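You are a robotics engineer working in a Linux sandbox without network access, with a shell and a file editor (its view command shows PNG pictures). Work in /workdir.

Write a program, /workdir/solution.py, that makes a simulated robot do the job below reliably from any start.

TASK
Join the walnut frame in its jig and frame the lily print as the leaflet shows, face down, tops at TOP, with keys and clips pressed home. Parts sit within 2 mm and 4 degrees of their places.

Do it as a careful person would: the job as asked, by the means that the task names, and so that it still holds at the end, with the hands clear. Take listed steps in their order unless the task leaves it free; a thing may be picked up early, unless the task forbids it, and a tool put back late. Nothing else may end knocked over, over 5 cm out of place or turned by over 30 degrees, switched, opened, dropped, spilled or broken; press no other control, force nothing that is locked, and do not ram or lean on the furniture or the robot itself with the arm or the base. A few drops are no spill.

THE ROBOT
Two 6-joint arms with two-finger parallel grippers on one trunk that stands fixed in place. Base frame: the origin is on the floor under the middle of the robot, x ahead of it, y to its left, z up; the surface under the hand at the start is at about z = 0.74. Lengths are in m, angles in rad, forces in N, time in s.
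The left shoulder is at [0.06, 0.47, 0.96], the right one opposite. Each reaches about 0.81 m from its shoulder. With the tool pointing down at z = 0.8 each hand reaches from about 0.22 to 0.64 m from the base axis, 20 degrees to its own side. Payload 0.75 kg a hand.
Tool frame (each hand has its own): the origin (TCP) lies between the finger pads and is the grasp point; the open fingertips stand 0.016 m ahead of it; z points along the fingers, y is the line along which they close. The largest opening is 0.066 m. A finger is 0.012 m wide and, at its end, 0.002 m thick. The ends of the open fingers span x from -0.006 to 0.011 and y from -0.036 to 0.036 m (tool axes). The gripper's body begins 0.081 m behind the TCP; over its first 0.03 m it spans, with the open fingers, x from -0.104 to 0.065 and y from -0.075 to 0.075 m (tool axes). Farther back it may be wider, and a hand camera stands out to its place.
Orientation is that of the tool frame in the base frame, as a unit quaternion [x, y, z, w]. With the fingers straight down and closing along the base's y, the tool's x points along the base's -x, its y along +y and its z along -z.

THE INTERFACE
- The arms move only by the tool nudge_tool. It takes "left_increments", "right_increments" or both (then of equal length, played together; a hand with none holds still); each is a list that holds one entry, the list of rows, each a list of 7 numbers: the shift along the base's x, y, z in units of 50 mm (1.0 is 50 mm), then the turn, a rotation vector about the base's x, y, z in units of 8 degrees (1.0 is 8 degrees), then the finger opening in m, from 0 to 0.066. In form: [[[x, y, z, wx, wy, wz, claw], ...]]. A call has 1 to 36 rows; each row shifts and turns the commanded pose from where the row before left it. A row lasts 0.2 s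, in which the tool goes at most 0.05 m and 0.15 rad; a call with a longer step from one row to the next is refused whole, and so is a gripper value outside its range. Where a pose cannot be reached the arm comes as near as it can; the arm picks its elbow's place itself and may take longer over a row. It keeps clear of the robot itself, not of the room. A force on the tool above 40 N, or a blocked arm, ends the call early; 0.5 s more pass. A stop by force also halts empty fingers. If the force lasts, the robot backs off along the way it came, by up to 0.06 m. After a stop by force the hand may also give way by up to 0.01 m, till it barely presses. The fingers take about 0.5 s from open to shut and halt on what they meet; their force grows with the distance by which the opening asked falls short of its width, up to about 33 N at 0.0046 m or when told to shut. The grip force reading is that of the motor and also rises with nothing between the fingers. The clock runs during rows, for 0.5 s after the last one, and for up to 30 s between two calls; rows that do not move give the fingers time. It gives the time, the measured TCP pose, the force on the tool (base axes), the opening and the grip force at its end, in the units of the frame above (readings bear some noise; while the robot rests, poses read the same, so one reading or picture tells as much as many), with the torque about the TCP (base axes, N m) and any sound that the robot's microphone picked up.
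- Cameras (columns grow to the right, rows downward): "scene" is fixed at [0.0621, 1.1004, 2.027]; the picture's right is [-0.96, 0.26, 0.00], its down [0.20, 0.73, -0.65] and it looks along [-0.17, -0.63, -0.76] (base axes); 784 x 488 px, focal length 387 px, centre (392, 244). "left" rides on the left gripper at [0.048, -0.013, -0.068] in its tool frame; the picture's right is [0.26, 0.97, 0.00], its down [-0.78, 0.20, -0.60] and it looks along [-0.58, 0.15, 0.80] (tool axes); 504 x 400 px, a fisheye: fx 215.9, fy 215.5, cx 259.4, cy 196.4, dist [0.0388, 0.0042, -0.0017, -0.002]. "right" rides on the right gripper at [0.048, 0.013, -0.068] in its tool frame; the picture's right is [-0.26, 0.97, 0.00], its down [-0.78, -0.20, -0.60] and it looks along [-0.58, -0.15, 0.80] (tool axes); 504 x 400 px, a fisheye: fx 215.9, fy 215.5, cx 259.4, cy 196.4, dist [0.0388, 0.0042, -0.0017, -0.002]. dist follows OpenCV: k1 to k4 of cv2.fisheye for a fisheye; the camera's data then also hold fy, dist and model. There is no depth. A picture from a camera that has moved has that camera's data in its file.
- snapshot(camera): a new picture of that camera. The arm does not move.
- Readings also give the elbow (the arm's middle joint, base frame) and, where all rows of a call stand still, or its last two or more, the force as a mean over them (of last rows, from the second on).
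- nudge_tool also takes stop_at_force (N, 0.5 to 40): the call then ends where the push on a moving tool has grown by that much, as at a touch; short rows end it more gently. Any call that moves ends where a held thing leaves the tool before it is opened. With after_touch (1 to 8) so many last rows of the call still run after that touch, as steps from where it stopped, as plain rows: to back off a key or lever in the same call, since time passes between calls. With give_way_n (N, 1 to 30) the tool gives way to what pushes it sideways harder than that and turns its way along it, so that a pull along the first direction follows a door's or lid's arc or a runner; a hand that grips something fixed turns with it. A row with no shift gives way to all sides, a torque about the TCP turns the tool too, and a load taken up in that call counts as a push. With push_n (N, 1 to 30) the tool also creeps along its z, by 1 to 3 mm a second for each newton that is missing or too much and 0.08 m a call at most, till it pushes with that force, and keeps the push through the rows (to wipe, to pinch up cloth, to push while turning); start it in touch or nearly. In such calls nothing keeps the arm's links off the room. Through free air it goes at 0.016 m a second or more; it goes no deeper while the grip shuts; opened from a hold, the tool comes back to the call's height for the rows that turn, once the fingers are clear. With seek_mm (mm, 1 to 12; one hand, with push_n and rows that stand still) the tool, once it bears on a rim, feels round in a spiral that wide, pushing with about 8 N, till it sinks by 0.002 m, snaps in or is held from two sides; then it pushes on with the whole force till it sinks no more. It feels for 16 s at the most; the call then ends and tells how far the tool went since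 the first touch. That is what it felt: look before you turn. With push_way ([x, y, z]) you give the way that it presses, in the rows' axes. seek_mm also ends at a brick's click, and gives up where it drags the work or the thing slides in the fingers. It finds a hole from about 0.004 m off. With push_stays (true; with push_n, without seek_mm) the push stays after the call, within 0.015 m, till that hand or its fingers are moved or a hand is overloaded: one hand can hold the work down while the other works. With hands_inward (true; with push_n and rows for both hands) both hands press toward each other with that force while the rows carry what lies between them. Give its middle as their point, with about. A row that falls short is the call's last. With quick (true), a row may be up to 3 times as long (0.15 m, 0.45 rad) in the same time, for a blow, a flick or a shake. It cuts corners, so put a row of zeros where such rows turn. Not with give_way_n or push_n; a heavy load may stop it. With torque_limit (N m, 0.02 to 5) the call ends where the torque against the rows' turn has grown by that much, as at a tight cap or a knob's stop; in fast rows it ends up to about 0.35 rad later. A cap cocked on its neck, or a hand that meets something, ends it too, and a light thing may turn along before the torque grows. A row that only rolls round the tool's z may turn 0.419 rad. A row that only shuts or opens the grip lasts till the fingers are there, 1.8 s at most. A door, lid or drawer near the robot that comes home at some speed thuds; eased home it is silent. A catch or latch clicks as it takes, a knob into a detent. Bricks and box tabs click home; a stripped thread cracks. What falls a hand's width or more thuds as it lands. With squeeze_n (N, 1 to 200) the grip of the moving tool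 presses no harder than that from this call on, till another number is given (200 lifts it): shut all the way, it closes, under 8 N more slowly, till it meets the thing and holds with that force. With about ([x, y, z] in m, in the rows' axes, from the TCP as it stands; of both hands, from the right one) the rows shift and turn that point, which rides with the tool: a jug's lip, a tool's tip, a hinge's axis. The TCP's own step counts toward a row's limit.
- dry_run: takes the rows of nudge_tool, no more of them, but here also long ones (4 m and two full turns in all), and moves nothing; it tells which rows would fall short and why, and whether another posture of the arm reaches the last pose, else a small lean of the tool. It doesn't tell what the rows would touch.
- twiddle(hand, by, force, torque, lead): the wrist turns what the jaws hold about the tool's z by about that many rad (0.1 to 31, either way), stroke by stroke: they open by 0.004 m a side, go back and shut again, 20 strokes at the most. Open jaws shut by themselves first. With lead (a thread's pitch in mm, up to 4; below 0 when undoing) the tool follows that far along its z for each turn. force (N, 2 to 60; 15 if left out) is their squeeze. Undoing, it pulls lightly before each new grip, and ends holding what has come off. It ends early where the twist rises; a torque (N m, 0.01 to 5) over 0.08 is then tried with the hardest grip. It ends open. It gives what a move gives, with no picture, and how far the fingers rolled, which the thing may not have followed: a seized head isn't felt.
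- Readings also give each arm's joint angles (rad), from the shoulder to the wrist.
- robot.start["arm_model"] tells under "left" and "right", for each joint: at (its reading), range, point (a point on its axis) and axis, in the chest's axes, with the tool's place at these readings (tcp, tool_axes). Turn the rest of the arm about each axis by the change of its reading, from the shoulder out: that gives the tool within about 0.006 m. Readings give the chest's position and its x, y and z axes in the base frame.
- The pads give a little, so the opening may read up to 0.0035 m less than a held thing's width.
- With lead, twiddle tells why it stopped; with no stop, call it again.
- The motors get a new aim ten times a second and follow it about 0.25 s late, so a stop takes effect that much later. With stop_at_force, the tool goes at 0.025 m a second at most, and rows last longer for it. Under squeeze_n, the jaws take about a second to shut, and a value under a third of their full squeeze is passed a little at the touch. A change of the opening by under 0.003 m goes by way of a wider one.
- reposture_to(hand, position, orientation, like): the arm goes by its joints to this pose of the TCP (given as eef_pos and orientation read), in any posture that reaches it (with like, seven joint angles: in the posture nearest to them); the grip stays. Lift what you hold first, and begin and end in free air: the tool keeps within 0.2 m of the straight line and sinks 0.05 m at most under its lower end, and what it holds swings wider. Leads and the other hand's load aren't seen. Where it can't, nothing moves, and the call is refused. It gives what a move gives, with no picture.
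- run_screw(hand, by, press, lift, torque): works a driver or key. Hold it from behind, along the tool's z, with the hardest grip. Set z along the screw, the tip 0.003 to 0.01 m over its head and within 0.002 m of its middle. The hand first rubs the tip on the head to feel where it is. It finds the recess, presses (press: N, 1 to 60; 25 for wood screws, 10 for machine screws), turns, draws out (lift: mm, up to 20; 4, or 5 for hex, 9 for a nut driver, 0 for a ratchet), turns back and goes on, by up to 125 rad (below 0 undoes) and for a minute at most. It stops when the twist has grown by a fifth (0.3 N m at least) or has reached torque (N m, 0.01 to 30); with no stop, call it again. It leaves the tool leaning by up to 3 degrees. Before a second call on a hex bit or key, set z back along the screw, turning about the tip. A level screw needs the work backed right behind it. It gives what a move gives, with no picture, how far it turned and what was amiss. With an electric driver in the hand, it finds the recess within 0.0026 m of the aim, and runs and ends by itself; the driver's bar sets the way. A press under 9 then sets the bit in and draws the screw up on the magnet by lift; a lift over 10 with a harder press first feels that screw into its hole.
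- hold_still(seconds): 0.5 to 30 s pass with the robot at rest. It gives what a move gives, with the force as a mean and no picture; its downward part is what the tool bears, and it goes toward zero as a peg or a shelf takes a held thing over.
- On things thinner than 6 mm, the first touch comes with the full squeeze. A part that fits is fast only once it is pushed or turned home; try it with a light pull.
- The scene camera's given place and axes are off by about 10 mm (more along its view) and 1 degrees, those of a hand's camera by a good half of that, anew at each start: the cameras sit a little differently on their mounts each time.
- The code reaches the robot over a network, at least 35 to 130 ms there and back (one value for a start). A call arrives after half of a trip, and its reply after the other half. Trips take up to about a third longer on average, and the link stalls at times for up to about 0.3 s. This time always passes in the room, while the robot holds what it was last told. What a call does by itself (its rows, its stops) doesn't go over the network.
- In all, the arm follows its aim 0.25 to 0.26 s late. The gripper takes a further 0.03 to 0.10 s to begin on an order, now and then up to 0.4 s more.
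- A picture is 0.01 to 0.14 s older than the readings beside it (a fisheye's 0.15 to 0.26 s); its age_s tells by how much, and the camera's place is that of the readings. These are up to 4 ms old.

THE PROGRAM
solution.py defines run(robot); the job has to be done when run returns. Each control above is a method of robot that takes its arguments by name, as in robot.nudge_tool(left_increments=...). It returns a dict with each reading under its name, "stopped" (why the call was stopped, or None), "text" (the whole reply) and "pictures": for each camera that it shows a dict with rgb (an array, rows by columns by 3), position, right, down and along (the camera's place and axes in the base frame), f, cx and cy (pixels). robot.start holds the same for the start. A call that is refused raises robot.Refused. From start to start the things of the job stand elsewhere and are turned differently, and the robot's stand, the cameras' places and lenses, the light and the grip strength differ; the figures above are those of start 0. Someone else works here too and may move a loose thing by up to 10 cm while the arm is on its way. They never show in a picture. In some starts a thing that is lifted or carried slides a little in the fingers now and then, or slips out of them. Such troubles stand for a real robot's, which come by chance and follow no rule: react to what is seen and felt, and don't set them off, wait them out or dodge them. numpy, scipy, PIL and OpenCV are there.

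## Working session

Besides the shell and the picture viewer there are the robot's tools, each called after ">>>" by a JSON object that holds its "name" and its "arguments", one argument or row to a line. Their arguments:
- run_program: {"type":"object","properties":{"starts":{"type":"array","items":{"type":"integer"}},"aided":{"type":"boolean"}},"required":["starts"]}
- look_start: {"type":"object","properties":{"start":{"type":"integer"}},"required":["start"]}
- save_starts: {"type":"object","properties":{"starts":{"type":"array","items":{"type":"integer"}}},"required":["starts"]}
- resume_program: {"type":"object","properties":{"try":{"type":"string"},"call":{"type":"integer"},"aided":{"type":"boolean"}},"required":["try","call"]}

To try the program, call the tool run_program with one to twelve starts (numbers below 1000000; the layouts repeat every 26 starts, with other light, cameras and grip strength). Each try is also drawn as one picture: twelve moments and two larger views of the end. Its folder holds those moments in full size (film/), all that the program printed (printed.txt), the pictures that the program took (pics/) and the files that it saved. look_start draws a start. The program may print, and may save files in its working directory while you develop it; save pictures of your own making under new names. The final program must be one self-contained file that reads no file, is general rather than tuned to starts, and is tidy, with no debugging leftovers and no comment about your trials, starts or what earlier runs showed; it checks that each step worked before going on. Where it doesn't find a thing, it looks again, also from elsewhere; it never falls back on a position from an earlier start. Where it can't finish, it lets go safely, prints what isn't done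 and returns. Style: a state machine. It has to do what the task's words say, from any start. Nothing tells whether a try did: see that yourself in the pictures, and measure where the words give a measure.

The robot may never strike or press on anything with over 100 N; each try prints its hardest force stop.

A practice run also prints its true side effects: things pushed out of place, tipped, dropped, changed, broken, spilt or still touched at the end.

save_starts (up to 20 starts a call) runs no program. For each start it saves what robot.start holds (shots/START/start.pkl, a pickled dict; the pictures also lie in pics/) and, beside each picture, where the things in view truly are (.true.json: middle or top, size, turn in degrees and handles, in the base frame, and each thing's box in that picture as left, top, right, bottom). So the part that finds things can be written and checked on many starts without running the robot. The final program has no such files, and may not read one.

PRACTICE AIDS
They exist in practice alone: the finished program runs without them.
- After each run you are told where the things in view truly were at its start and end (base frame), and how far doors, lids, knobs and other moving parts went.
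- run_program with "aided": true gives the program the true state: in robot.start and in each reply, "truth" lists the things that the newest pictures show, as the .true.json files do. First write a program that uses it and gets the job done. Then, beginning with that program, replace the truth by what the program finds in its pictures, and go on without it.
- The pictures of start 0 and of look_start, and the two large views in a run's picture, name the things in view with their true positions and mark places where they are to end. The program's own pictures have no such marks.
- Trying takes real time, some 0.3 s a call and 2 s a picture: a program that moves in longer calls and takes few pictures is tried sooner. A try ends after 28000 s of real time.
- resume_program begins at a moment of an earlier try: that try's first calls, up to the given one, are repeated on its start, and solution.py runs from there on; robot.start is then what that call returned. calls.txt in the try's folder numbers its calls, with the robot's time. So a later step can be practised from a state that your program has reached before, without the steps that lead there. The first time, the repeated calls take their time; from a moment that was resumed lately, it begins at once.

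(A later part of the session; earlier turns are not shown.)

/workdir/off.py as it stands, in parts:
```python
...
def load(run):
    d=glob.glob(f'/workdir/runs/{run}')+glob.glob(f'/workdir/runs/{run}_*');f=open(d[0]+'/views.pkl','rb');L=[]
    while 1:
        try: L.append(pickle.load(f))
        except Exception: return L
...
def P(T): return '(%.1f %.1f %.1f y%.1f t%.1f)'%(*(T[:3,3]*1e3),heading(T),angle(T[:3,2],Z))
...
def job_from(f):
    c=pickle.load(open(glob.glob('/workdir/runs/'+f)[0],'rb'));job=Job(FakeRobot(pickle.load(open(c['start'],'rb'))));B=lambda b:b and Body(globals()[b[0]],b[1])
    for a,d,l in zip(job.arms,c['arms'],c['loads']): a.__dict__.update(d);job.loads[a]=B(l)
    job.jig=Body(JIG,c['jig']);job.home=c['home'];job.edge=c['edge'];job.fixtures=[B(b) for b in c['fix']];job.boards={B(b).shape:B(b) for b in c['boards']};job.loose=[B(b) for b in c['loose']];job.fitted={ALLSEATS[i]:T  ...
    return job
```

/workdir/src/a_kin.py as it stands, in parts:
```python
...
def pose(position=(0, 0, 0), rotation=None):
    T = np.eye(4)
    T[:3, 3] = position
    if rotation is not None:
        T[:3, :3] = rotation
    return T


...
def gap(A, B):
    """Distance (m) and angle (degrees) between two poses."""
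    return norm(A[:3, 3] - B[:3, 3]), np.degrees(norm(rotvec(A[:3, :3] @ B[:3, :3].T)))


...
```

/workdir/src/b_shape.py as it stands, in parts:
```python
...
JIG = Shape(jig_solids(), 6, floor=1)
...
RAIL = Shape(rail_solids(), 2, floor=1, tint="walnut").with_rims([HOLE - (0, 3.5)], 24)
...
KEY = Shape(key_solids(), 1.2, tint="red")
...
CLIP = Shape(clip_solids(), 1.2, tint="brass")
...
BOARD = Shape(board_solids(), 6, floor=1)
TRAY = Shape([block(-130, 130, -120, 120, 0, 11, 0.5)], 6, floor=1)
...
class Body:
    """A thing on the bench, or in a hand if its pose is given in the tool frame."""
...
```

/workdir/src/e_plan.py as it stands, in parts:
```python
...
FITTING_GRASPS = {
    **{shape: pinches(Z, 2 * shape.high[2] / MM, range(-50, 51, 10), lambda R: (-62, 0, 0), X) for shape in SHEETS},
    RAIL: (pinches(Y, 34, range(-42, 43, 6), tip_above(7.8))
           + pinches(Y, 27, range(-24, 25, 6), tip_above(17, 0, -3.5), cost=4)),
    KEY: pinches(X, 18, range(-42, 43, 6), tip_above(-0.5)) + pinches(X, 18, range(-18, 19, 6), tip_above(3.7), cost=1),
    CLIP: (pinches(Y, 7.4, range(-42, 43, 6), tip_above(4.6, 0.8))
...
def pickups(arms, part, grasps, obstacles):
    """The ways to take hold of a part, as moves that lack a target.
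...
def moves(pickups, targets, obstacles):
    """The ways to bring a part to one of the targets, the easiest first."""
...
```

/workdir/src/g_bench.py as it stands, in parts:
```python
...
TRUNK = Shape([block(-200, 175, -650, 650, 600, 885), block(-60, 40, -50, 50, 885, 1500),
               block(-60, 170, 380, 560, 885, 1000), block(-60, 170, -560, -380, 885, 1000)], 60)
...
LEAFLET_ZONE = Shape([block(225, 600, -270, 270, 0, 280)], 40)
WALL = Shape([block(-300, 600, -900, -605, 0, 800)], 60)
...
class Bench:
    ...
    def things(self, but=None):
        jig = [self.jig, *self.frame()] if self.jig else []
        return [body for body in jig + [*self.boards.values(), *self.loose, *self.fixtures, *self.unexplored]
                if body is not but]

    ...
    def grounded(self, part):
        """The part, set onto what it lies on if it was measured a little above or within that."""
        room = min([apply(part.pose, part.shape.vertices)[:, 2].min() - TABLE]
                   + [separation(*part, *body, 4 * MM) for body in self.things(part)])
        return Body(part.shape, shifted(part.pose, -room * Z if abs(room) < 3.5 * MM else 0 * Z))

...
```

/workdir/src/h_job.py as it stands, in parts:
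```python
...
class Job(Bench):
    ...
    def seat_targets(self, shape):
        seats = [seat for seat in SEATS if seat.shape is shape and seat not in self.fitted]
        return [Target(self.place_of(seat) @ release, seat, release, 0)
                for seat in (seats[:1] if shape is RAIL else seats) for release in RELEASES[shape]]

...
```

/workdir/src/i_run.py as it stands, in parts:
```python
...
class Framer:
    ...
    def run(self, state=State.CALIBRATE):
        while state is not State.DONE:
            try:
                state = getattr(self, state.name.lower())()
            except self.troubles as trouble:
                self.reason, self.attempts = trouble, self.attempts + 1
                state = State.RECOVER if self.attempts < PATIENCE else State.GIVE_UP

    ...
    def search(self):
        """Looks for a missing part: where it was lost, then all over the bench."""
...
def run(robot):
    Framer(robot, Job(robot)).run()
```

>>> {"name": "run_program", "arguments": {
  "starts": [0,1,2,3,6,8,11,13,20,24],
  "aided": true
}}

```text
start 0: the program ran to its end; ended at 457 s after 300 calls; force stops 0; side effects: join jig was pushed out of place; picture: runs/029_start0/film.png
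truly, at the start (base frame, m): mitred rail middle [0.516, -0.542, 0.752], turned -23.0 degrees; mitred rail middle [0.549, -0.291, 0.763], turned -174.0 degrees; mitred rail middle [0.515, -0.412, 0.763], turned -13.0 degrees; mitred rail middle [0.501, -0.471, 0.763], turned -13.0 degrees; acrylic pane middle [0.497, 0.249, 0.831], turned -90.0 degrees; lily pond print middle [0.56, 0.249, 0.831], turned -90.0 degrees; hardboard back middle [0.626, 0.249, 0.831], turned -90.0 degrees; dovetail key middle [0.325, 0.35, 0.748], turned 138.0 degrees; retaining clip middle [0.445, 0.31, 0.761], turned 69.0 degrees; dovetail key middle [0.342, 0.278, 0.759], turned -57.0 degrees; retaining clip middle [0.428, 0.274, 0.761], turned -90.0 degrees; dovetail key middle [0.325, 0.229, 0.748], turned -126.0 degrees; retaining clip middle [0.428, 0.224, 0.761], turned -90.0 degrees; dovetail key middle [0.406, 0.143, 0.759], turned 131.0 degrees; retaining clip middle [0.465, 0.154, 0.758], turned -23.0 degrees; squaring jig middle [0.5, -0.066, 0.755], turned -90.0 degrees
truly, at the end (base frame, m): mitred rail middle [0.502, -0.575, 0.757], turned -27.0 degrees; mitred rail middle [0.514, -0.071, 0.769], turned 88.0 degrees; mitred rail middle [0.426, 0.023, 0.769], turned 178.0 degrees; mitred rail middle [0.332, -0.064, 0.769], turned -92.0 degrees; acrylic pane middle [0.497, 0.249, 0.831], turned -90.0 degrees; lily pond print middle [0.56, 0.249, 0.831], turned -90.0 degrees; hardboard back middle [0.626, 0.249, 0.831], turned -90.0 degrees; dovetail key middle [0.325, 0.35, 0.748], turned 138.0 degrees; retaining clip middle [0.445, 0.31, 0.761], turned 69.0 degrees; dovetail key middle [0.342, 0.278, 0.759], turned -57.0 degrees; retaining clip middle [0.428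, 0.274, 0.761], turned -90.0 degrees; dovetail key middle [0.325, 0.229, 0.748], turned -126.0 degrees; retaining clip middle [0.428, 0.224, 0.761], turned -90.0 degrees; dovetail key middle [0.406, 0.143, 0.759], turned 131.0 degrees; retaining clip middle [0.465, 0.154, 0.758], turned -23.0 degrees; moulding board middle [0.521, -0.383, 0.745], turned -103.0 degrees
Gave up: there is no way to take hold of a part. Not done: rail x 1, key x 4, pane x 1, print x 1, back x 1, clip x 4.

start 1: the program ran to its end; ended at 1640 s after 976 calls; force stops 2, the hardest at 40 N; side effects: none; picture: runs/029_start1/film.png
truly, at the start (base frame, m): mitred rail middle [0.456, -0.275, 0.763], turned -171.0 degrees; mitred rail middle [0.539, -0.334, 0.763], turned 10.0 degrees; mitred rail middle [0.481, -0.489, 0.763], turned 104.0 degrees; mitred rail middle [0.632, -0.502, 0.759], turned -11.0 degrees; acrylic pane middle [0.547, 0.249, 0.831], turned -90.0 degrees; lily pond print middle [0.61, 0.249, 0.831], turned -90.0 degrees; hardboard back middle [0.676, 0.249, 0.831], turned -90.0 degrees; dovetail key middle [0.425, 0.369, 0.748], turned 121.0 degrees; retaining clip middle [0.488, 0.37, 0.749], turned 119.0 degrees; dovetail key middle [0.355, 0.304, 0.748], turned -57.0 degrees; retaining clip middle [0.478, 0.274, 0.761], turned -90.0 degrees; dovetail key middle [0.425, 0.256, 0.759], turned -131.0 degrees; retaining clip middle [0.478, 0.224, 0.761], turned -90.0 degrees; dovetail key middle [0.454, 0.126, 0.748], turned -27.0 degrees; retaining clip middle [0.5, 0.113, 0.747], turned -161.0 degrees; squaring jig middle [0.55, -0.066, 0.755], turned -90.0 degrees
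truly, at the end (base frame, m): mitred rail middle [0.535, -0.142, 0.769], turned -5.0 degrees; mitred rail middle [0.551, 0.039, 0.769], turned 175.0 degrees; mitred rail middle [0.453, -0.043, 0.769], turned -95.0 degrees; mitred rail middle [0.633, -0.06, 0.769], turned 85.0 degrees; hardboard back middle [0.542, -0.052, 0.78], turned -95.0 degrees; retaining clip middle [0.486, 0.371, 0.749], turned 102.0 degrees; dovetail key middle [0.444, -0.134, 0.773], turned -95.0 degrees; dovetail key middle [0.46, 0.048, 0.773], turned -5.0 degrees; retaining clip middle [0.458, -0.044, 0.783], turned -95.0 degrees; moulding board middle [0.545, -0.364, 0.745], turned -80.0 degrees; sheet board middle [0.507, 0.249, 0.756], turned -89.0 degrees

start 2: the program ran to its end; ended at 2237 s after 1571 calls; force stops 2, the hardest at 40 N; side effects: none; picture: runs/029_start2/film.png
truly, at the start (base frame, m): mitred rail middle [0.526, -0.293, 0.763], turned 162.0 degrees; mitred rail middle [0.536, -0.372, 0.763], turned -3.0 degrees; mitred rail middle [0.533, -0.432, 0.763], turned -3.0 degrees; mitred rail middle [0.553, -0.543, 0.758], turned -172.0 degrees; acrylic pane middle [0.554, 0.256, 0.831], turned -92.0 degrees; lily pond print middle [0.617, 0.254, 0.831], turned -92.0 degrees; hardboard back middle [0.684, 0.252, 0.831], turned -92.0 degrees; dovetail key middle [0.344, 0.373, 0.748], turned 148.0 degrees; retaining clip middle [0.504, 0.38, 0.747], turned -141.0 degrees; dovetail key middle [0.375, 0.285, 0.746], turned -83.0 degrees; retaining clip middle [0.487, 0.283, 0.761], turned -92.0 degrees; dovetail key middle [0.375, 0.224, 0.746], turned 81.0 degrees; retaining clip middle [0.485, 0.233, 0.761], turned -92.0 degrees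; dovetail key middle [0.428, 0.15, 0.759], turned 99.0 degrees; retaining clip middle [0.514, 0.194, 0.761], turned 42.0 degrees; sheet board middle [0.553, 0.256, 0.756], turned -92.0 degrees
truly, at the end (base frame, m): mitred rail middle [0.548, 0.038, 0.769], turned 176.0 degrees; mitred rail middle [0.536, -0.142, 0.769], turned -4.0 degrees; mitred rail middle [0.452, -0.046, 0.769], turned -94.0 degrees; mitred rail middle [0.632, -0.058, 0.769], turned 86.0 degrees; acrylic pane middle [0.543, -0.051, 0.78], turned -94.0 degrees; lily pond print middle [0.617, 0.254, 0.831], turned -92.0 degrees; hardboard back middle [0.684, 0.252, 0.831], turned -92.0 degrees; dovetail key middle [0.457, 0.046, 0.773], turned -4.0 degrees; retaining clip middle [0.504, 0.38, 0.747], turned -141.0 degrees; retaining clip middle [0.487, 0.283, 0.761], turned -92.0 degrees; dovetail key middle [0.445, -0.137, 0.773], turned -94.0 degrees; retaining clip middle [0.485, 0.233, 0.761], turned -92.0 degrees; retaining clip middle [0.514, 0.194, 0.761], turned 42.0 degrees; moulding board middle [0.535, -0.402, 0.745], turned -93.0 degrees; sheet board middle [0.553, 0.256, 0.756], turned -92.0 degrees

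start 3: the program ran to its end; ended at 397 s after 255 calls; force stops 0; side effects: none; picture: runs/029_start3/film.png
truly, at the start (base frame, m): mitred rail middle [0.413, -0.275, 0.763], turned -2.0 degrees; mitred rail middle [0.411, -0.334, 0.763], turned -2.0 degrees; mitred rail middle [0.408, -0.394, 0.763], turned -2.0 degrees; mitred rail middle [0.452, -0.484, 0.763], turned 167.0 degrees; acrylic pane middle [0.459, 0.254, 0.831], turned -89.0 degrees; lily pond print middle [0.523, 0.255, 0.831], turned -89.0 degrees; hardboard back middle [0.589, 0.256, 0.831], turned -89.0 degrees; dovetail key middle [0.332, 0.327, 0.759], turned -44.0 degrees; retaining clip middle [0.419, 0.383, 0.745], turned 67.0 degrees; dovetail key middle [0.265, 0.267, 0.748], turned 143.0 degrees; retaining clip middle [0.391, 0.278, 0.761], turned -89.0 degrees; dovetail key middle [0.333, 0.227, 0.759], turned -44.0 degrees; retaining clip middle [0.345, 0.19, 0.758], turned 69.0 degrees; dovetail key middle [0.286, 0.108, 0.748], turned -139.0 degrees; retaining clip middle [0.347, 0.11, 0.747], turned -126.0 degrees; squaring jig middle [0.45, -0.066, 0.755], turned -90.0 degrees
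truly, at the end (base frame, m): mitred rail middle [0.329, -0.071, 0.769], turned -91.0 degrees; mitred rail middle [0.403, -0.422, 0.763], turned 5.0 degrees; mitred rail middle [0.421, 0.018, 0.769], turned 179.0 degrees; mitred rail middle [0.51, -0.075, 0.769], turned 89.0 degrees; acrylic pane middle [0.459, 0.254, 0.831], turned -89.0 degrees; lily pond print middle [0.523, 0.255, 0.831], turned -89.0 degrees; hardboard back middle [0.589, 0.256, 0.831], turned -89.0 degrees; dovetail key middle [0.332, 0.327, 0.759], turned -44.0 degrees; retaining clip middle [0.419, 0.383, 0.745], turned 67.0 degrees; dovetail key middle [0.265, 0.267, 0.748], turned 143.0 degrees; retaining clip middle [0.391, 0.278, 0.761], turned -89.0 degrees; dovetail key middle [0.333, 0.227, 0.759], turned -44.0 degrees; retaining clip middle [0.345, 0.19, 0.758], turned 69.0 degrees; dovetail key middle [0.286, 0.108, 0.748], turned -139.0 degrees; retaining clip middle [0.347, 0.11, 0.747], turned -126.0 degrees; moulding board middle [0.41, -0.364, 0.745], turned -92.0 degrees
Gave up: there is no way to take hold of a part. Not done: rail x 1, key x 4, pane x 1, print x 1, back x 1, clip x 4.

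start 6: the program ran to its end; ended at 314 s after 183 calls; force stops 0; side effects: none; picture: runs/029_start6/film.png
truly, at the start (base frame, m): mitred rail middle [0.623, -0.215, 0.763], turned 2.0 degrees; mitred rail middle [0.626, -0.275, 0.763], turned 2.0 degrees; mitred rail middle [0.628, -0.335, 0.763], turned 2.0 degrees; mitred rail middle [0.555, -0.51, 0.752], turned -16.0 degrees; acrylic pane middle [0.545, 0.299, 0.831], turned -90.0 degrees; lily pond print middle [0.61, 0.299, 0.831], turned -90.0 degrees; hardboard back middle [0.677, 0.299, 0.831], turned -90.0 degrees; dovetail key middle [0.425, 0.421, 0.748], turned -37.0 degrees; retaining clip middle [0.479, 0.374, 0.761], turned -90.0 degrees; dovetail key middle [0.42, 0.324, 0.759], turned -45.0 degrees; retaining clip middle [0.514, 0.33, 0.758], turned -111.0 degrees; dovetail key middle [0.446, 0.278, 0.759], turned 134.0 degrees; retaining clip middle [0.512, 0.252, 0.761], turned 100.0 degrees; dovetail key middle [0.366, 0.171, 0.746], turned -151.0 degrees; retaining clip middle [0.473, 0.179, 0.747], turned -60.0 degrees; sheet board middle [0.545, 0.299, 0.756], turned -90.0 degrees
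truly, at the end (base frame, m): mitred rail middle [0.469, -0.005, 0.779], turned -90.0 degrees; mitred rail middle [0.626, -0.275, 0.763], turned 2.0 degrees; mitred rail middle [0.628, -0.335, 0.763], turned 2.0 degrees; mitred rail middle [0.555, -0.51, 0.752], turned -16.0 degrees; acrylic pane middle [0.545, 0.299, 0.831], turned -90.0 degrees; lily pond print middle [0.61, 0.299, 0.831], turned -90.0 degrees; hardboard back middle [0.677, 0.299, 0.831], turned -90.0 degrees; dovetail key middle [0.425, 0.421, 0.748], turned -37.0 degrees; retaining clip middle [0.479, 0.374, 0.761], turned -90.0 degrees; dovetail key middle [0.42, 0.324, 0.759], turned -45.0 degrees; retaining clip middle [0.514, 0.33, 0.758], turned -111.0 degrees; dovetail key middle [0.446, 0.278, 0.759], turned 134.0 degrees; retaining clip middle [0.512, 0.252, 0.761], turned 100.0 degrees; dovetail key middle [0.366, 0.171, 0.746], turned -151.0 degrees; retaining clip middle [0.473, 0.179, 0.747], turned -60.0 degrees; sheet board middle [0.545, 0.299, 0.756], turned -90.0 degrees
Gave up: there is no way to take hold of a part. Not done: rail x 4, key x 4, pane x 1, print x 1, back x 1, clip x 4.

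start 8: the program ran to its end; ended at 547 s after 310 calls; force stops 0; side effects: join jig was pushed out of place; picture: runs/029_start8/film.png
truly, at the start (base frame, m): mitred rail middle [0.505, -0.294, 0.763], turned 166.0 degrees; mitred rail middle [0.579, -0.363, 0.763], turned -10.0 degrees; mitred rail middle [0.602, -0.438, 0.763], turned -11.0 degrees; mitred rail middle [0.512, -0.534, 0.758], turned -178.0 degrees; acrylic pane middle [0.547, 0.249, 0.831], turned -90.0 degrees; lily pond print middle [0.61, 0.249, 0.831], turned -90.0 degrees; hardboard back middle [0.676, 0.249, 0.831], turned -90.0 degrees; dovetail key middle [0.346, 0.327, 0.748], turned -163.0 degrees; retaining clip middle [0.438, 0.315, 0.758], turned -150.0 degrees; dovetail key middle [0.351, 0.288, 0.748], turned 104.0 degrees; retaining clip middle [0.478, 0.274, 0.761], turned -90.0 degrees; dovetail key middle [0.358, 0.249, 0.748], turned -105.0 degrees; retaining clip middle [0.478, 0.224, 0.761], turned -90.0 degrees; dovetail key middle [0.348, 0.125, 0.748], turned 23.0 degrees; retaining clip middle [0.516, 0.156, 0.758], turned -51.0 degrees; squaring jig middle [0.55, -0.066, 0.755], turned -90.0 degrees
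truly, at the end (base frame, m): mitred rail middle [0.363, -0.063, 0.769], turned -91.0 degrees; mitred rail middle [0.455, 0.025, 0.769], turned 179.0 degrees; mitred rail middle [0.545, -0.066, 0.769], turned 89.0 degrees; mitred rail middle [0.512, -0.534, 0.758], turned -178.0 degrees; acrylic pane middle [0.547, 0.249, 0.831], turned -90.0 degrees; lily pond print middle [0.61, 0.249, 0.831], turned -90.0 degrees; hardboard back middle [0.676, 0.249, 0.831], turned -90.0 degrees; retaining clip middle [0.478, 0.224, 0.761], turned -90.0 degrees; retaining clip middle [0.516, 0.156, 0.758], turned -51.0 degrees; moulding board middle [0.574, -0.392, 0.745], turned -100.0 degrees; sheet board middle [0.545, 0.249, 0.756], turned -90.0 degrees
Gave up: there is no way to take hold of a part. Not done: rail x 2, key x 4, pane x 1, print x 1, back x 1, clip x 4.

start 11: the program ran to its end; ended at 1700 s after 958 calls; force stops 1, the hardest at 40 N; side effects: none; picture: runs/029_start11/film.png
truly, at the start (base frame, m): mitred rail middle [0.445, -0.277, 0.763], turned 7.0 degrees; mitred rail middle [0.452, -0.337, 0.763], turned 7.0 degrees; mitred rail middle [0.46, -0.396, 0.763], turned 7.0 degrees; mitred rail middle [0.457, -0.555, 0.752], turned -30.0 degrees; acrylic pane middle [0.506, 0.25, 0.831], turned -89.0 degrees; lily pond print middle [0.569, 0.25, 0.831], turned -89.0 degrees; hardboard back middle [0.635, 0.251, 0.831], turned -89.0 degrees; dovetail key middle [0.395, 0.397, 0.748], turned 3.0 degrees; dovetail key middle [0.335, 0.266, 0.748], turned -31.0 degrees; dovetail key middle [0.307, 0.206, 0.748], turned 3.0 degrees; retaining clip middle [0.438, 0.224, 0.761], turned -89.0 degrees; dovetail key middle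 [0.321, 0.153, 0.749], turned 86.0 degrees; retaining clip middle [0.444, 0.12, 0.745], turned -151.0 degrees; moulding board middle [0.456, -0.367, 0.745], turned -83.0 degrees; squaring jig middle [0.5, -0.066, 0.755], turned -90.0 degrees; sheet board middle [0.504, 0.25, 0.756], turned -89.0 degrees
truly, at the end (base frame, m): mitred rail middle [0.499, 0.034, 0.769], turned 179.0 degrees; mitred rail middle [0.496, -0.147, 0.769], turned -1.0 degrees; mitred rail middle [0.407, -0.054, 0.769], turned -91.0 degrees; mitred rail middle [0.588, -0.058, 0.769], turned 89.0 degrees; hardboard back middle [0.497, -0.057, 0.78], turned -91.0 degrees; retaining clip middle [0.499, 0.029, 0.783], turned 179.0 degrees; dovetail key middle [0.408, 0.037, 0.773], turned 178.0 degrees; retaining clip middle [0.412, -0.055, 0.783], turned -91.0 degrees; dovetail key middle [0.404, -0.146, 0.773], turned -90.0 degrees; retaining clip middle [0.496, -0.142, 0.783], turned -1.0 degrees; dovetail key middle [0.591, 0.033, 0.773], turned -92.0 degrees; retaining clip middle [0.444, 0.12, 0.745], turned -151.0 degrees; moulding board middle [0.456, -0.367, 0.745], turned -83.0 degrees; sheet board middle [0.504, 0.249, 0.756], turned -89.0 degrees

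start 13: the program ran to its end; ended at 1770 s after 1127 calls; force stops 1, the hardest at 40 N; side effects: none; picture: runs/029_start13/film.png
truly, at the start (base frame, m): mitred rail middle [0.441, -0.281, 0.763], turned -1.0 degrees; mitred rail middle [0.611, -0.329, 0.763], turned 9.0 degrees; mitred rail middle [0.498, -0.406, 0.763], turned 8.0 degrees; mitred rail middle [0.558, -0.521, 0.76], turned -38.0 degrees; acrylic pane middle [0.503, 0.25, 0.831], turned -87.0 degrees; lily pond print middle [0.566, 0.254, 0.831], turned -87.0 degrees; hardboard back middle [0.633, 0.257, 0.831], turned -87.0 degrees; dovetail key middle [0.344, 0.405, 0.748], turned 50.0 degrees; retaining clip middle [0.412, 0.419, 0.745], turned -145.0 degrees; dovetail key middle [0.375, 0.268, 0.759], turned -42.0 degrees; retaining clip middle [0.459, 0.297, 0.761], turned 124.0 degrees; dovetail key middle [0.378, 0.218, 0.759], turned -42.0 degrees; retaining clip middle [0.472, 0.21, 0.756], turned -20.0 degrees; dovetail key middle [0.34, 0.133, 0.748], turned 26.0 degrees; retaining clip middle [0.48, 0.163, 0.758], turned -154.0 degrees; sheet board middle [0.501, 0.25, 0.756], turned -87.0 degrees
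truly, at the end (base frame, m): mitred rail middle [0.585, -0.06, 0.769], turned 88.0 degrees; mitred rail middle [0.492, -0.147, 0.769], turned -2.0 degrees; mitred rail middle [0.497, 0.033, 0.769], turned 179.0 degrees; mitred rail middle [0.404, -0.055, 0.769], turned -92.0 degrees; lily pond print middle [0.494, -0.057, 0.776], turned -92.0 degrees; hardboard back middle [0.494, -0.058, 0.78], turned -92.0 degrees; dovetail key middle [0.4, -0.146, 0.773], turned -91.0 degrees; retaining clip middle [0.409, -0.055, 0.783], turned -92.0 degrees; dovetail key middle [0.405, 0.037, 0.773], turned 179.0 degrees; retaining clip middle [0.497, 0.028, 0.783], turned 178.0 degrees; dovetail key middle [0.583, -0.151, 0.773], turned -2.0 degrees; retaining clip middle [0.58, -0.059, 0.783], turned 89.0 degrees; dovetail key middle [0.588, 0.032, 0.773], turned 88.0 degrees; moulding board middle [0.494, -0.376, 0.745], turned -82.0 degrees; sheet board middle [0.501, 0.25, 0.756], turned -87.0 degrees

start 20: the program ran to its end; ended at 395 s after 255 calls; force stops 0; side effects: none; picture: runs/029_start20/film.png
truly, at the start (base frame, m): mitred rail middle [0.511, -0.281, 0.763], turned -169.0 degrees; mitred rail middle [0.467, -0.377, 0.763], turned 22.0 degrees; mitred rail middle [0.489, -0.433, 0.763], turned 22.0 degrees; mitred rail middle [0.557, -0.532, 0.758], turned 32.0 degrees; acrylic pane middle [0.447, 0.249, 0.831], turned -90.0 degrees; lily pond print middle [0.51, 0.249, 0.831], turned -90.0 degrees; hardboard back middle [0.576, 0.249, 0.831], turned -90.0 degrees; dovetail key middle [0.338, 0.375, 0.748], turned 4.0 degrees; retaining clip middle [0.4, 0.388, 0.747], turned -180.0 degrees; dovetail key middle [0.275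, 0.269, 0.748], turned 97.0 degrees; retaining clip middle [0.418, 0.279, 0.758], turned 160.0 degrees; dovetail key middle [0.307, 0.221, 0.759], turned 156.0 degrees; retaining clip middle [0.378, 0.224, 0.761], turned -90.0 degrees; dovetail key middle [0.265, 0.181, 0.748], turned 128.0 degrees; retaining clip middle [0.401, 0.165, 0.761], turned 78.0 degrees; squaring jig middle [0.45, -0.066, 0.755], turned -90.0 degrees
truly, at the end (base frame, m): mitred rail middle [0.514, -0.073, 0.769], turned 89.0 degrees; mitred rail middle [0.425, 0.019, 0.769], turned 179.0 degrees; mitred rail middle [0.333, -0.071, 0.769], turned -91.0 degrees; mitred rail middle [0.557, -0.532, 0.758], turned 32.0 degrees; acrylic pane middle [0.447, 0.249, 0.831], turned -90.0 degrees; lily pond print middle [0.51, 0.249, 0.831], turned -90.0 degrees; hardboard back middle [0.576, 0.249, 0.831], turned -90.0 degrees; dovetail key middle [0.338, 0.375, 0.748], turned 4.0 degrees; retaining clip middle [0.4, 0.388, 0.747], turned -180.0 degrees; dovetail key middle [0.275, 0.269, 0.748], turned 97.0 degrees; retaining clip middle [0.418, 0.279, 0.758], turned 160.0 degrees; dovetail key middle [0.307, 0.221, 0.759], turned 156.0 degrees; retaining clip middle [0.378, 0.224, 0.761], turned -90.0 degrees; dovetail key middle [0.265, 0.181, 0.748], turned 128.0 degrees; retaining clip middle [0.401, 0.165, 0.761], turned 78.0 degrees; moulding board middle [0.478, -0.405, 0.745], turned -68.0 degrees
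Gave up: there is no way to take hold of a part. Not done: rail x 1, key x 4, pane x 1, print x 1, back x 1, clip x 4.

start 24: the program ran to its end; ended at 201 s after 116 calls; force stops 0; side effects: none; picture: runs/029_start24/film.png
truly, at the start (base frame, m): mitred rail middle [0.654, -0.198, 0.758], turned -3.0 degrees; mitred rail middle [0.545, -0.301, 0.763], turned 0.0 degrees; mitred rail middle [0.545, -0.361, 0.763], turned 0.0 degrees; mitred rail middle [0.512, -0.505, 0.759], turned 115.0 degrees; acrylic pane middle [0.547, 0.299, 0.831], turned -90.0 degrees; lily pond print middle [0.61, 0.299, 0.831], turned -90.0 degrees; hardboard back middle [0.676, 0.299, 0.831], turned -90.0 degrees; dovetail key middle [0.366, 0.386, 0.748], turned -28.0 degrees; retaining clip middle [0.494, 0.446, 0.749], turned -178.0 degrees; dovetail key middle [0.42, 0.324, 0.759], turned -45.0 degrees; retaining clip middle [0.507, 0.315, 0.761], turned 63.0 degrees; dovetail key middle [0.433, 0.243, 0.759], turned 177.0 degrees; retaining clip middle [0.516, 0.268, 0.758], turned -18.0 degrees; dovetail key middle [0.449, 0.161, 0.748], turned -107.0 degrees; retaining clip middle [0.483, 0.196, 0.761], turned -8.0 degrees; squaring jig middle [0.55, -0.016, 0.755], turned -90.0 degrees
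truly, at the end (base frame, m): mitred rail middle [0.654, -0.198, 0.758], turned -3.0 degrees; mitred rail middle [0.545, -0.301, 0.763], turned 0.0 degrees; mitred rail middle [0.545, -0.361, 0.763], turned 0.0 degrees; mitred rail middle [0.512, -0.505, 0.759], turned 115.0 degrees; acrylic pane middle [0.547, 0.299, 0.831], turned -90.0 degrees; lily pond print middle [0.61, 0.299, 0.831], turned -90.0 degrees; hardboard back middle [0.676, 0.299, 0.831], turned -90.0 degrees; retaining clip middle [0.507, 0.315, 0.761], turned 63.0 degrees; dovetail key middle [0.433, 0.243, 0.759], turned 177.0 degrees; retaining clip middle [0.516, 0.268, 0.758], turned -18.0 degrees; dovetail key middle [0.449, 0.161, 0.748], turned -107.0 degrees; retaining clip middle [0.483, 0.196, 0.761], turned -8.0 degrees; moulding board middle [0.545, -0.331, 0.745], turned -90.0 degrees; sheet board middle [0.545, 0.299, 0.756], turned -90.0 degrees
Gave up: the jig is not to be seen. Not done: rail x 4, key x 4, pane x 1, print x 1, back x 1, clip x 4.
```

```bash
cd /workdir; cat > sm.py <<'E'
import sys,glob,re
for d in sorted(glob.glob('runs/%s_*'%sys.argv[1]),key=lambda d:int(d.split('start')[-1])):
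    o=[]
    for l in open(d+'/log.txt'):
        w=l.split()
        if 'PLAN' in l: o.append(w[4][0].lower()+(w[-2] if w[-3]=='seat' else '.'))
        elif 'SETBACK' in l: o.append('!%s[%s:%s]'%(w[0],''.join(x[0] for x in l.split('SETBACK')[1].split('[')[0].split()),re.findall(r"'(\w+)'",l)[0]))
        elif 'CHECKPOINT' in l: o.append('#'+w[4])
        elif 'feel False' in l: o.append('f')
        elif re.search('SKIP|CRASH|END',l): o.append(' '.join([w[0]]+w[3:6]))
    print(d.split('start')[-1]+':',' '.join(o))
E
python3 sm.py 029
```

```text
0: #0 r0 !168[tjinwiw:track_jig] !174[tjinwiw:track_jig] r0 #1 !286[tinwtthoap:plan] r1 #2 !345[apinwiw:study] r2 #3 !412[apinwiw:study] !423[arintbf:search] !440[tinwtthoap:plan] !444[tinwtthoap:plan] !447[tinwtthoap:plan] !450[tinwtthoap:plan] !454[tinwtthoap:plan] 457 END 3
1: #0 r0 #1 r1 #2 r2 #3 r3 #4 k4 #5 k. k7 #6 k. k6 #7 k. k5 f f f !836[apdnfih:plug] k5 f #8 p8 #9 p9 #10 b10 #11 c12 #12 c11 #13 c. c14 #14 !1478[tinwtthoap:plan] !1494[tinwtthoap:plan] !1510[tinwtthoap:plan] !1526[tinwtthoap:plan] !1543[tinwtthoap:plan] !1559[tinwtthoap:plan] !1576[tinwtthoap:plan] 1576 SKIP CLIP !1594[trawsoiw:play] !1600[tjinwiw:track_jig] !1612[trawsoiw:play] 1640 END 14
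2: #0 r0 #1 r1 #2 r2 #3 r3 #4 k4 #5 k. k7 #6 k. k6 #7 k. k5 f f f !862[apdnfih:plug] f f f !957[apdnfih:plug] k5 f f f !1091[apdnfih:plug] f f f !1183[apdnfih:plug] 1195 SKIP KEY p8 !1576[asdnsitf:bed_sheet] !1883[asdnsitf:bed_sheet] !2177[asdnsitf:bed_sheet] !2193[trawsoiw:play] !2199[tjinwiw:track_jig] !2211[trawsoiw:play] 2237 END 7
3: #0 r0 #1 r1 #2 r2 #3 r3 !340[aphbm:pick] !347[apinwiw:study] !366[tinwtthoap:plan] !373[tinwtthoap:plan] !380[tinwtthoap:plan] !386[tinwtthoap:plan] !393[tinwtthoap:plan] 397 END 3
6: #0 r. r0 !238[ardnsitj:lower_rail] !255[tinwtthoap:plan] !263[tinwtthoap:plan] !273[tinwtthoap:plan] r0 !302[tfdncoapae:pick] !310[tinwtthoap:plan] 314 END 0
8: #0 r0 #1 r. r1 r1 #2 r2 !443[apinh:secure] r. !459[aphbm:pick] !469[tinwtthoap:plan] r. !507[tfdncoapae:pick] !517[tinwtthoap:plan] !530[tinwtthoap:plan] !539[tinwtthoap:plan] 547 END 2
11: #0 r0 #1 r1 #2 r2 #3 r3 #4 k4 #5 k. k7 #6 k. k. k6 #7 k. k. k. k5 f #8 p8 #9 p9 #10 b10 #11 c12 #12 c11 #13 c. c14 #14 !1554[tinwtthoap:plan] !1570[tinwtthoap:plan] !1586[tinwtthoap:plan] !1602[tinwtthoap:plan] !1618[tinwtthoap:plan] !1635[tinwtthoap:plan] !1651[tinwtthoap:plan] 1651 SKIP CLIP !1671[trawsoiw:play] 1700 END 14
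13: #0 r0 #1 r1 #2 r2 #3 r3 #4 k4 #5 k. k7 #6 k. k6 f #7 k. k5 f f f !894[apdnfih:plug] #8 p8 #9 p9 #10 b10 #11 c12 #12 c. c11 #13 c. c14 f f #14 c. c. c13 f #15 !1743[trawsoiw:play] 1770 END 15
20: #0 r0 #1 r1 #2 r2 #3 !348[tinwtthoap:plan] !355[tinwtthoap:plan] !362[tinwtthoap:plan] !370[tinwtthoap:plan] !377[tinwtthoap:plan] !385[tinwtthoap:plan] !392[tinwtthoap:plan] 395 END 3
24: !60[tjintbs:calibrate] !83[tjintbs:calibrate] !105[tjintbs:calibrate] !128[tjintbs:calibrate] !151[tjintbs:calibrate] !174[tjintbs:calibrate] !197[tjintbs:calibrate] 201 END 0
```

```bash
cd /workdir; export OMP_NUM_THREADS=1; cat >> off.py <<'E'
def fits(run):
    f=open(f'/workdir/runs/{run}/fits.pkl','rb');L=[]
    while 1:
        try: L.append(pickle.load(f))
        except Exception: return L
NAMES={globals()[n]:n for n in 'FRAME JIG RAIL KEY CLIP BOARD TRAY PANE PRINT BACK TRUNK LEAFLET_ZONE WALL'.split()}
E
cat > t49.py <<'E'
from off import *
for run,ck in(('029_start3',3),('029_start20',3),('029_start0',3),('029_start6',0),('029_start8',2)):
    job=job_from(run+'/ck_%d.pkl'%ck);F=[f for f in fits(run) if f['who']=='study']
    for f in F[-2:]:
        p=min((b for b in job.loose if b.shape is RAIL),key=lambda b:gap(b.pose,f['pose'])[0]);p.pose=f['pose']
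        ob=job.things(p);g=job.grounded(p);G=FITTING_GRASPS[RAIL];H=list(pickups(job.arms,g,G,ob))
        print(run[4:],P(p.pose),round(f['score'],2),'%.1f'%(g.pose[2,3]*1e3),len(H),'free',len(list(pickups(job.arms,g,G,[Body(TRUNK,pose(-X))]))),[(NAMES.get(o.shape),P(o.pose)) for o in ob if not H and not list(pickups(job.arms,g,G,[o]))][:3],len(list(moves(H,job.seat_targets(RAIL),ob))))
E
timeout 200 python3 t49.py
```

```text
start3 (502.6 -52.5 791.4 y-91.1 t144.6) 0.76 791.4 0 free 0 [('JIG', '(424.2 -72.9 740.1 y-1.3 t0.0)'), ('RAIL', '(333.7 -70.9 756.1 y-91.3 t0.0)'), ('RAIL', '(426.2 17.6 756.1 y178.7 t0.0)')] 0
start3 (503.9 -53.8 789.5 y-91.0 t145.5) 0.78 789.5 0 free 0 [('JIG', '(424.2 -72.9 740.1 y-1.3 t0.0)'), ('RAIL', '(333.7 -70.9 756.1 y-91.3 t0.0)'), ('RAIL', '(426.2 17.6 756.1 y178.7 t0.0)')] 0
start20 (555.8 -523.6 746.7 y32.6 t29.2) 0.75 748.7 0 free 26 [('WALL', '(449.5 -63.4 740.0 y0.0 t0.0)')] 0
start20 (555.5 -523.6 746.6 y32.6 t29.3) 0.75 748.4 0 free 26 [('WALL', '(449.5 -63.4 740.0 y0.0 t0.0)')] 0
start0 (507.0 -566.5 730.2 y152.6 t89.8) 0.79 730.2 0 free 0 [('JIG', '(424.5 -70.1 740.0 y-2.4 t0.0)'), ('RAIL', '(334.1 -66.3 756.0 y-92.4 t0.0)'), ('RAIL', '(428.3 20.4 756.0 y177.6 t0.0)')] 0
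start0 (507.4 -566.5 730.3 y152.6 t90.0) 0.79 730.3 0 free 0 [('JIG', '(424.5 -70.1 740.0 y-2.4 t0.0)'), ('RAIL', '(334.1 -66.3 756.0 y-92.4 t0.0)'), ('RAIL', '(428.3 20.4 756.0 y177.6 t0.0)')] 0
start6 (473.1 -4.6 772.6 y-89.3 t7.7) 0.56 772.6 43 free 43 [] 38
start6 (560.6 -506.0 736.9 y-15.2 t4.6) 0.82 736.9 34 free 34 [] 0
start8 (552.3 -80.0 764.8 y88.0 t83.9) 0.48 764.8 0 free 0 [('JIG', '(442.0 -73.4 739.9 y-2.7 t0.0)'), ('RAIL', '(351.6 -69.2 755.9 y-92.7 t0.0)'), ('RAIL', '(446.3 17.0 755.9 y177.3 t0.0)')] 0
start8 (504.8 -537.3 743.6 y-178.8 t10.8) 0.61 746.1 44 free 44 [] 0
```

```bash
cd /workdir; sed -n '/CHECKPOINT 3/,/ 366 /p' runs/029_start3/log.txt | cut -c1-130|head -14; echo; sed -n '/CHECKPOINT 0/,/ 255 /p' runs/029_start6/log.txt | grep -v track_jig| cut -c1-130; echo; sed -n '/CHECKPOINT 2/,/ 459 /p' runs/029_start8/log.txt | cut -c1-130;  sed -n '/CHECKPOINT 0/,/ 286 /p' runs/029_start0/log.txt | cut -c1-130; cat sf.py | head -20
```

```text
 330 c205 v56 CHECKPOINT 3 205
 336 c209 v58   f87 study RAIL 0.72 737 [0.1 0.4 0.2|1.5 0.1 0.0]
 336 c209 v58 PLAN RAIL (411.2 -336.5 748.7 y-2.4 t1.0) right cost 0.3 w 34/50 lean 1>0 seat 3 0.2s
 340 c212 v59   f88 pick RAIL 0.06 304 [-2.2 -4.3 0.1|-0.0 -0.1 -0.5]
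 340 c212 v59 SETBACK a part has been moved ['pick', 'fetch', 'pick']
 347 c218 v61   f89 study RAIL 0.13 749 [9.6 -11.6 17.7|-13.8 -50.0 -167.7]
 347 c218 v61 SETBACK a part is not where it was ['study', 'fetch', 'pick']
 358 c226 v64 FOUND RAIL [[524, -40, 764]]
 366 c230 v66   f97 study RAIL 0.7 385 [-1.3 -0.7 1.6|-3.3 23.7 -2.2]

 112 c59 v26 CHECKPOINT 0 59
 122 c64 v28   f45 study RAIL 0.72 724 [0.6 -0.8 0.6|0.2 -0.2 -0.1]
 122 c64 v28 PLAN RAIL (630.6 -209.7 747.9 y2.4 t2.3) right cost 6.77 w 34/50 lean 12>12 seat (587.0 -380.1 748.4 y-177.3 t0.2) 1.
 130 c67 v29   f46 pick RAIL 0.76 348 [-0.5 0.5 0.7|-0.1 0.4 0.2]
 137 c72 v29   grip 33.5
 147 c76 v30   f47 track_load RAIL 0.65 307 [0.6 -0.6 0.6|-2.0 -0.2 -0.2]
 160 c83 v32   f48 study RAIL 0.81 697 [0.8 -0.9 -0.4|-1.2 -1.1 -0.0]
 160 c83 v32 PLAN RAIL (585.7 -381.4 748.5 y-177.5 t1.5) right cost 2.58 w 34/40 lean 18>18 seat 0 0.2s
 163 c86 v33   f49 pick RAIL 0.77 315 [0.3 0.4 0.3|-0.2 0.1 0.2]
 168 c89 v33   grip 33.6
 175 c93 v34   f50 track_load RAIL 0.68 297 [-2.1 -7.8 3.4|-0.4 6.8 -0.5]
 178 c95 v35   f52 track_load RAIL 0.68 297 [-0.3 -0.6 0.3|-0.1 0.4 -0.1]
 187 c101 v36   f54 track_load RAIL 0.69 297 [-0.7 -0.5 0.7|2.6 0.9 0.7]
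 187 c101 v36   misfit [-2.5 -1.1 11.7|-0.9 3.3 -0.1]
 192 c104 v37   f55 track_load RAIL 0.67 301 [-0.1 3.9 0.0|0.1 0.1 0.1]
 195 c106 v38   f57 track_load RAIL 0.67 297 [-0.1 -4.2 0.2|0.0 -0.0 -0.0]
 204 c113 v39   f59 track_load RAIL 0.66 294 [-0.8 -1.2 1.1|2.6 1.0 0.5]
 204 c113 v39   misfit [-0.0 1.4 14.3|-0.5 3.2 0.3]
 209 c116 v40   f60 track_load RAIL 0.67 293 [-0.1 0.1 0.1|0.3 0.3 0.2]
 212 c118 v41   f62 track_load RAIL 0.64 295 [0.3 0.3 -0.5|-0.9 -0.5 -0.4]
 219 c123 v42   f64 track_load RAIL 0.66 293 [-0.6 -0.6 0.8|2.4 0.8 0.4]
 219 c123 v42   misfit [1.2 1.0 14.8|-0.3 3.2 0.2]
 224 c126 v43   f65 track_load RAIL 0.63 293 [-0.5 -0.8 0.7|-0.1 0.1 -0.2]
 227 c128 v44   f67 track_load RAIL 0.64 293 [0.4 0.7 -0.7|-0.0 0.0 0.1]
 235 c134 v45   f69 track_load RAIL 0.62 293 [-0.6 -0.2 0.6|2.2 0.6 0.4]
 235 c134 v45   misfit [3.1 2.2 15.6|0.0 3.2 0.2]
 238 c135 v45 SETBACK a rail does not sink into the jig ['lower_rail', 'seat_rail', 'place']
 255 c146 v46   f70 study RAIL 0.8 374 [-2.1 -0.7 0.5|-3.8 1.1 0.2]

 385 c224 v59 CHECKPOINT 2 224
 394 c229 v61   f90 study RAIL 0.72 740 [-0.0 -0.7 -0.6|-0.3 0.2 -0.0]
 394 c229 v61 PLAN RAIL (595.3 -446.1 748.7 y-12.0 t1.6) right cost 3.19 w 34/50 lean 18>18 seat 2 0.2s
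 401 c232 v62   f91 pick RAIL 0.78 311 [-0.4 0.7 0.5|0.0 -0.2 0.0]
 407 c235 v62   grip 33.5
 420 c240 v63   f92 track_load RAIL 0.73 289 [-0.6 0.5 0.2|-0.1 1.5 -0.0]
 420 c240 v63   f93 track_jig JIG 0.74 142 [-1.4 0.6 -0.0|-0.0 -0.0 0.1]
 422 c242 v64   f94 track_load RAIL 0.68 286 [0.0 0.1 0.4|0.1 0.3 -0.0]
 422 c242 v64   f95 track_jig JIG 0.79 191 [-0.1 -0.2 -0.0|-0.0 -0.0 -0.1]
 434 c251 v65   f96 track_load RAIL 0.71 294 [-0.5 -0.5 -1.4|-0.8 0.2 0.1]
 434 c251 v65   misfit [-0.9 0.0 -0.1|0.3 0.7 -0.0]
 443 c255 v66   f97 track_jig JIG 0.54 77 [-8.2 0.9 -0.0|-0.0 0.0 -0.1]
 443 c255 v66   f98 check_rail RAIL 0.32 331 [-2.0 -0.6 -0.0|0.0 0.0 0.2]
 443 c255 v66 SETBACK a part is not home ['secure', 'secure', 'w']
 450 c261 v68   f99 study RAIL 0.46 705 [13.9 -2.7 0.2|-3.3 -35.5 0.0]
 450 c261 v68 PLAN RAIL (536.6 -79.2 756.2 y86.7 t35.7) right cost 7.05 w 27/37 lean 36>6 seat (568.1 -399.1 749.4 y-40.4 t0.3) 4.
 459 c264 v69   f100 pick RAIL 0.43 295 [-2.4 -0.1 6.8|0.3 -0.5 -0.2]
 116 c59 v26 CHECKPOINT 0 59
 124 c64 v28   f45 study RAIL 0.8 759 [-2.0 -0.9 -0.1|0.3 -0.2 0.0]
 124 c64 v28 PLAN RAIL (513.4 -547.1 737.2 y-23.4 t0.8) right cost 0.38 w 34/50 lean 6>6 seat 0 0.2s
 127 c67 v29   f46 pick RAIL 0.84 304 [0.1 0.3 0.0|0.1 -0.1 0.1]
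 132 c70 v29   grip 33.2
 136 c72 v29 TEXT stopped (right hand): the held thing left the tool; the commanded pose is now the measured one stopped (right ha
 141 c74 v30   f47 track_load RAIL 0.61 108 [-0.4 -3.6 -24.4|-0.3 -0.9 0.0]
 141 c74 v30   f48 track_jig JIG 0.63 76 [-0.9 0.9 0.1|-0.0 -0.0 -0.3]
 143 c76 v31   f49 track_load RAIL 0.63 97 [0.3 1.8 10.0|0.3 0.2 0.4]
 143 c76 v31   f50 track_jig JIG 0.76 129 [-1.2 0.1 0.0|0.0 0.0 0.2]
 156 c87 v32   f51 track_load RAIL 0.43 103 [0.1 -0.5 -5.1|0.5 5.3 0.5]
 156 c87 v32   misfit [-0.3 -0.7 -5.0|-5.5 0.8 0.6]
 168 c95 v33   f52 track_load RAIL 0.83 92 [-1.0 2.0 12.5|-0.3 10.5 0.3]
 168 c95 v33   f53 track_jig JIG 0.19 129 [2.8 0.9 0.0|-0.0 -0.0 -0.5]
 168 c95 v33 SETBACK the jig is not where it was ['track_jig', 'hover', 'lower_rail']
 174 c99 v34   f54 track_jig JIG 0.3 315 [-7.2 -0.3 0.0|0.0 -0.0 0.1]
 174 c99 v34 SETBACK the jig is not where it was ['track_jig', 'find_jig_again', 'recover']
 174 c99 v34   f58 track_jig JIG 0.69 214 [0.6 0.0 0.0|-0.0 0.0 0.0]
 183 c105 v37 FOUND RAIL [[501, -475, 760], [549, -294, 759], [514, -416, 760], [526, -280, 780]]
 192 c109 v39   f66 study RAIL 0.73 743 [-1.1 0.5 -0.7|1.3 -0.4 0.0]
 192 c109 v39 PLAN RAIL (499.6 -475.6 747.3 y-12.8 t2.0) right cost 0.41 w 34/50 lean 6>6 seat 0 0.2s
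 195 c112 v40   f67 pick RAIL 0.69 304 [0.5 -0.2 0.5|0.1 -0.1 -0.1]
 200 c115 v40   grip 33.0
 208 c119 v41   f68 track_load RAIL 0.74 272 [-0.1 1.2 1.5|0.4 -0.3 -0.1]
 208 c119 v41   f69 track_jig JIG 0.71 63 [0.5 0.4 0.0|-0.0 -0.0 -0.0]
 210 c121 v42   f70 track_load RAIL 0.72 272 [0.1 0.0 0.1|0.0 -0.1 -0.0]
 210 c121 v42   f71 track_jig JIG 0.72 71 [-0.4 -0.1 0.0|0.0 0.0 0.0]
 225 c133 v42   settle 7 [ 1.3 -0.7  2.7]
 225 c134 v43   f72 track_load RAIL 0.65 276 [-0.6 -0.1 -0.4|1.8 1.7 0.2]
 225 c134 v43   misfit [0.8 0.4 2.3|-1.6 1.9 0.2]
 238 c143 v44   f73 track_load RAIL 0.82 280 [0.4 0.3 0.3|-0.4 -0.7 0.2]
 238 c143 v44   f74 track_jig JIG 0.72 68 [0.8 -1.8 0.0|-0.0 0.0 -2.4]
 240 c145 v45   f75 track_load RAIL 0.79 280 [0.3 0.1 0.2|0.1 -0.6 -0.0]
 240 c145 v45   f76 track_jig JIG 0.71 75 [-0.0 -0.0 0.0|0.0 0.0 -0.0]
 255 c157 v45   settle 7 [ 1.  -0.4  3.5]
 255 c158 v46   f77 track_load RAIL 0.73 275 [-0.7 0.0 -0.4|2.1 1.5 0.3]
 255 c158 v46   misfit [0.4 0.1 3.1|-1.4 2.1 0.9]
 260 c161 v47   f78 track_load RAIL 0.83 280 [0.4 0.3 0.3|0.3 -0.8 -0.1]
 260 c161 v47   f79 track_jig JIG 0.69 55 [0.3 -0.2 0.0|-0.0 0.0 -0.2]
 262 c163 v48   f80 track_load RAIL 0.82 280 [0.1 0.1 0.1|0.0 -0.2 -0.0]
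 262 c163 v48   f81 track_jig JIG 0.68 66 [-0.3 0.1 0.0|-0.0 0.0 0.1]
 270 c169 v49   f82 track_load RAIL 0.69 275 [-0.4 -0.3 -0.4|0.1 0.9 0.1]
 270 c169 v49   misfit [2.2 -0.0 0.2|-0.8 0.2 0.3]
 279 c173 v50   f83 track_jig JIG 0.67 221 [3.4 0.3 0.1|0.0 0.0 0.4]
 279 c173 v50   f84 check_rail RAIL 0.65 362 [-0.6 -0.2 -0.0|0.0 0.0 -0.0]
 280 c174 v50 CHECKPOINT 1 174
 286 c178 v52   f85 study RAIL 0.71 719 [0.7 -0.1 0.1|0.4 0.0 0.1]
from off import *
# usage: sf.py run scale cols fit[+fit]... (v12 = bare view; suffix z = zoom)
def fits(run):
    f=open(glob.glob(f'runs/{run}')[0]+'/fits.pkl','rb');L=[]
    while 1:
        try: L.append(pickle.load(f))
        except Exception: return L
if __name__=='__main__':
    run=sys.argv[1];L=load(run);F=fits(run);sc=float(sys.argv[2]);ims=[];size=(int(504*sc),int(400*sc))
    for a in sys.argv[4:]:
        if '_' in a: run=a;L=load(run);F=fits(run);continue
        z=1+a.count('z');a=a.replace('z','')
        if a[0]=='v': v=view(L[int(a[1:])]);ims.append(draw(v,[],sc*z,size,apply(v.tool,TIP),text=a) if z>1 else draw(v,[],sc,text=a)[:size[1],:size[0]]);continue
        fs=[F[int(i)] for i in a.split('+')];v=view(L[fs[0]['views'][-1]]);B=[(globals()[f['shape']],f['pose']) for f in fs]
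        ims.append(draw(v,B,sc*z,size if z>1 else None,text=a)[:size[1],:size[0]])
    grid(ims,int(sys.argv[3]))
```

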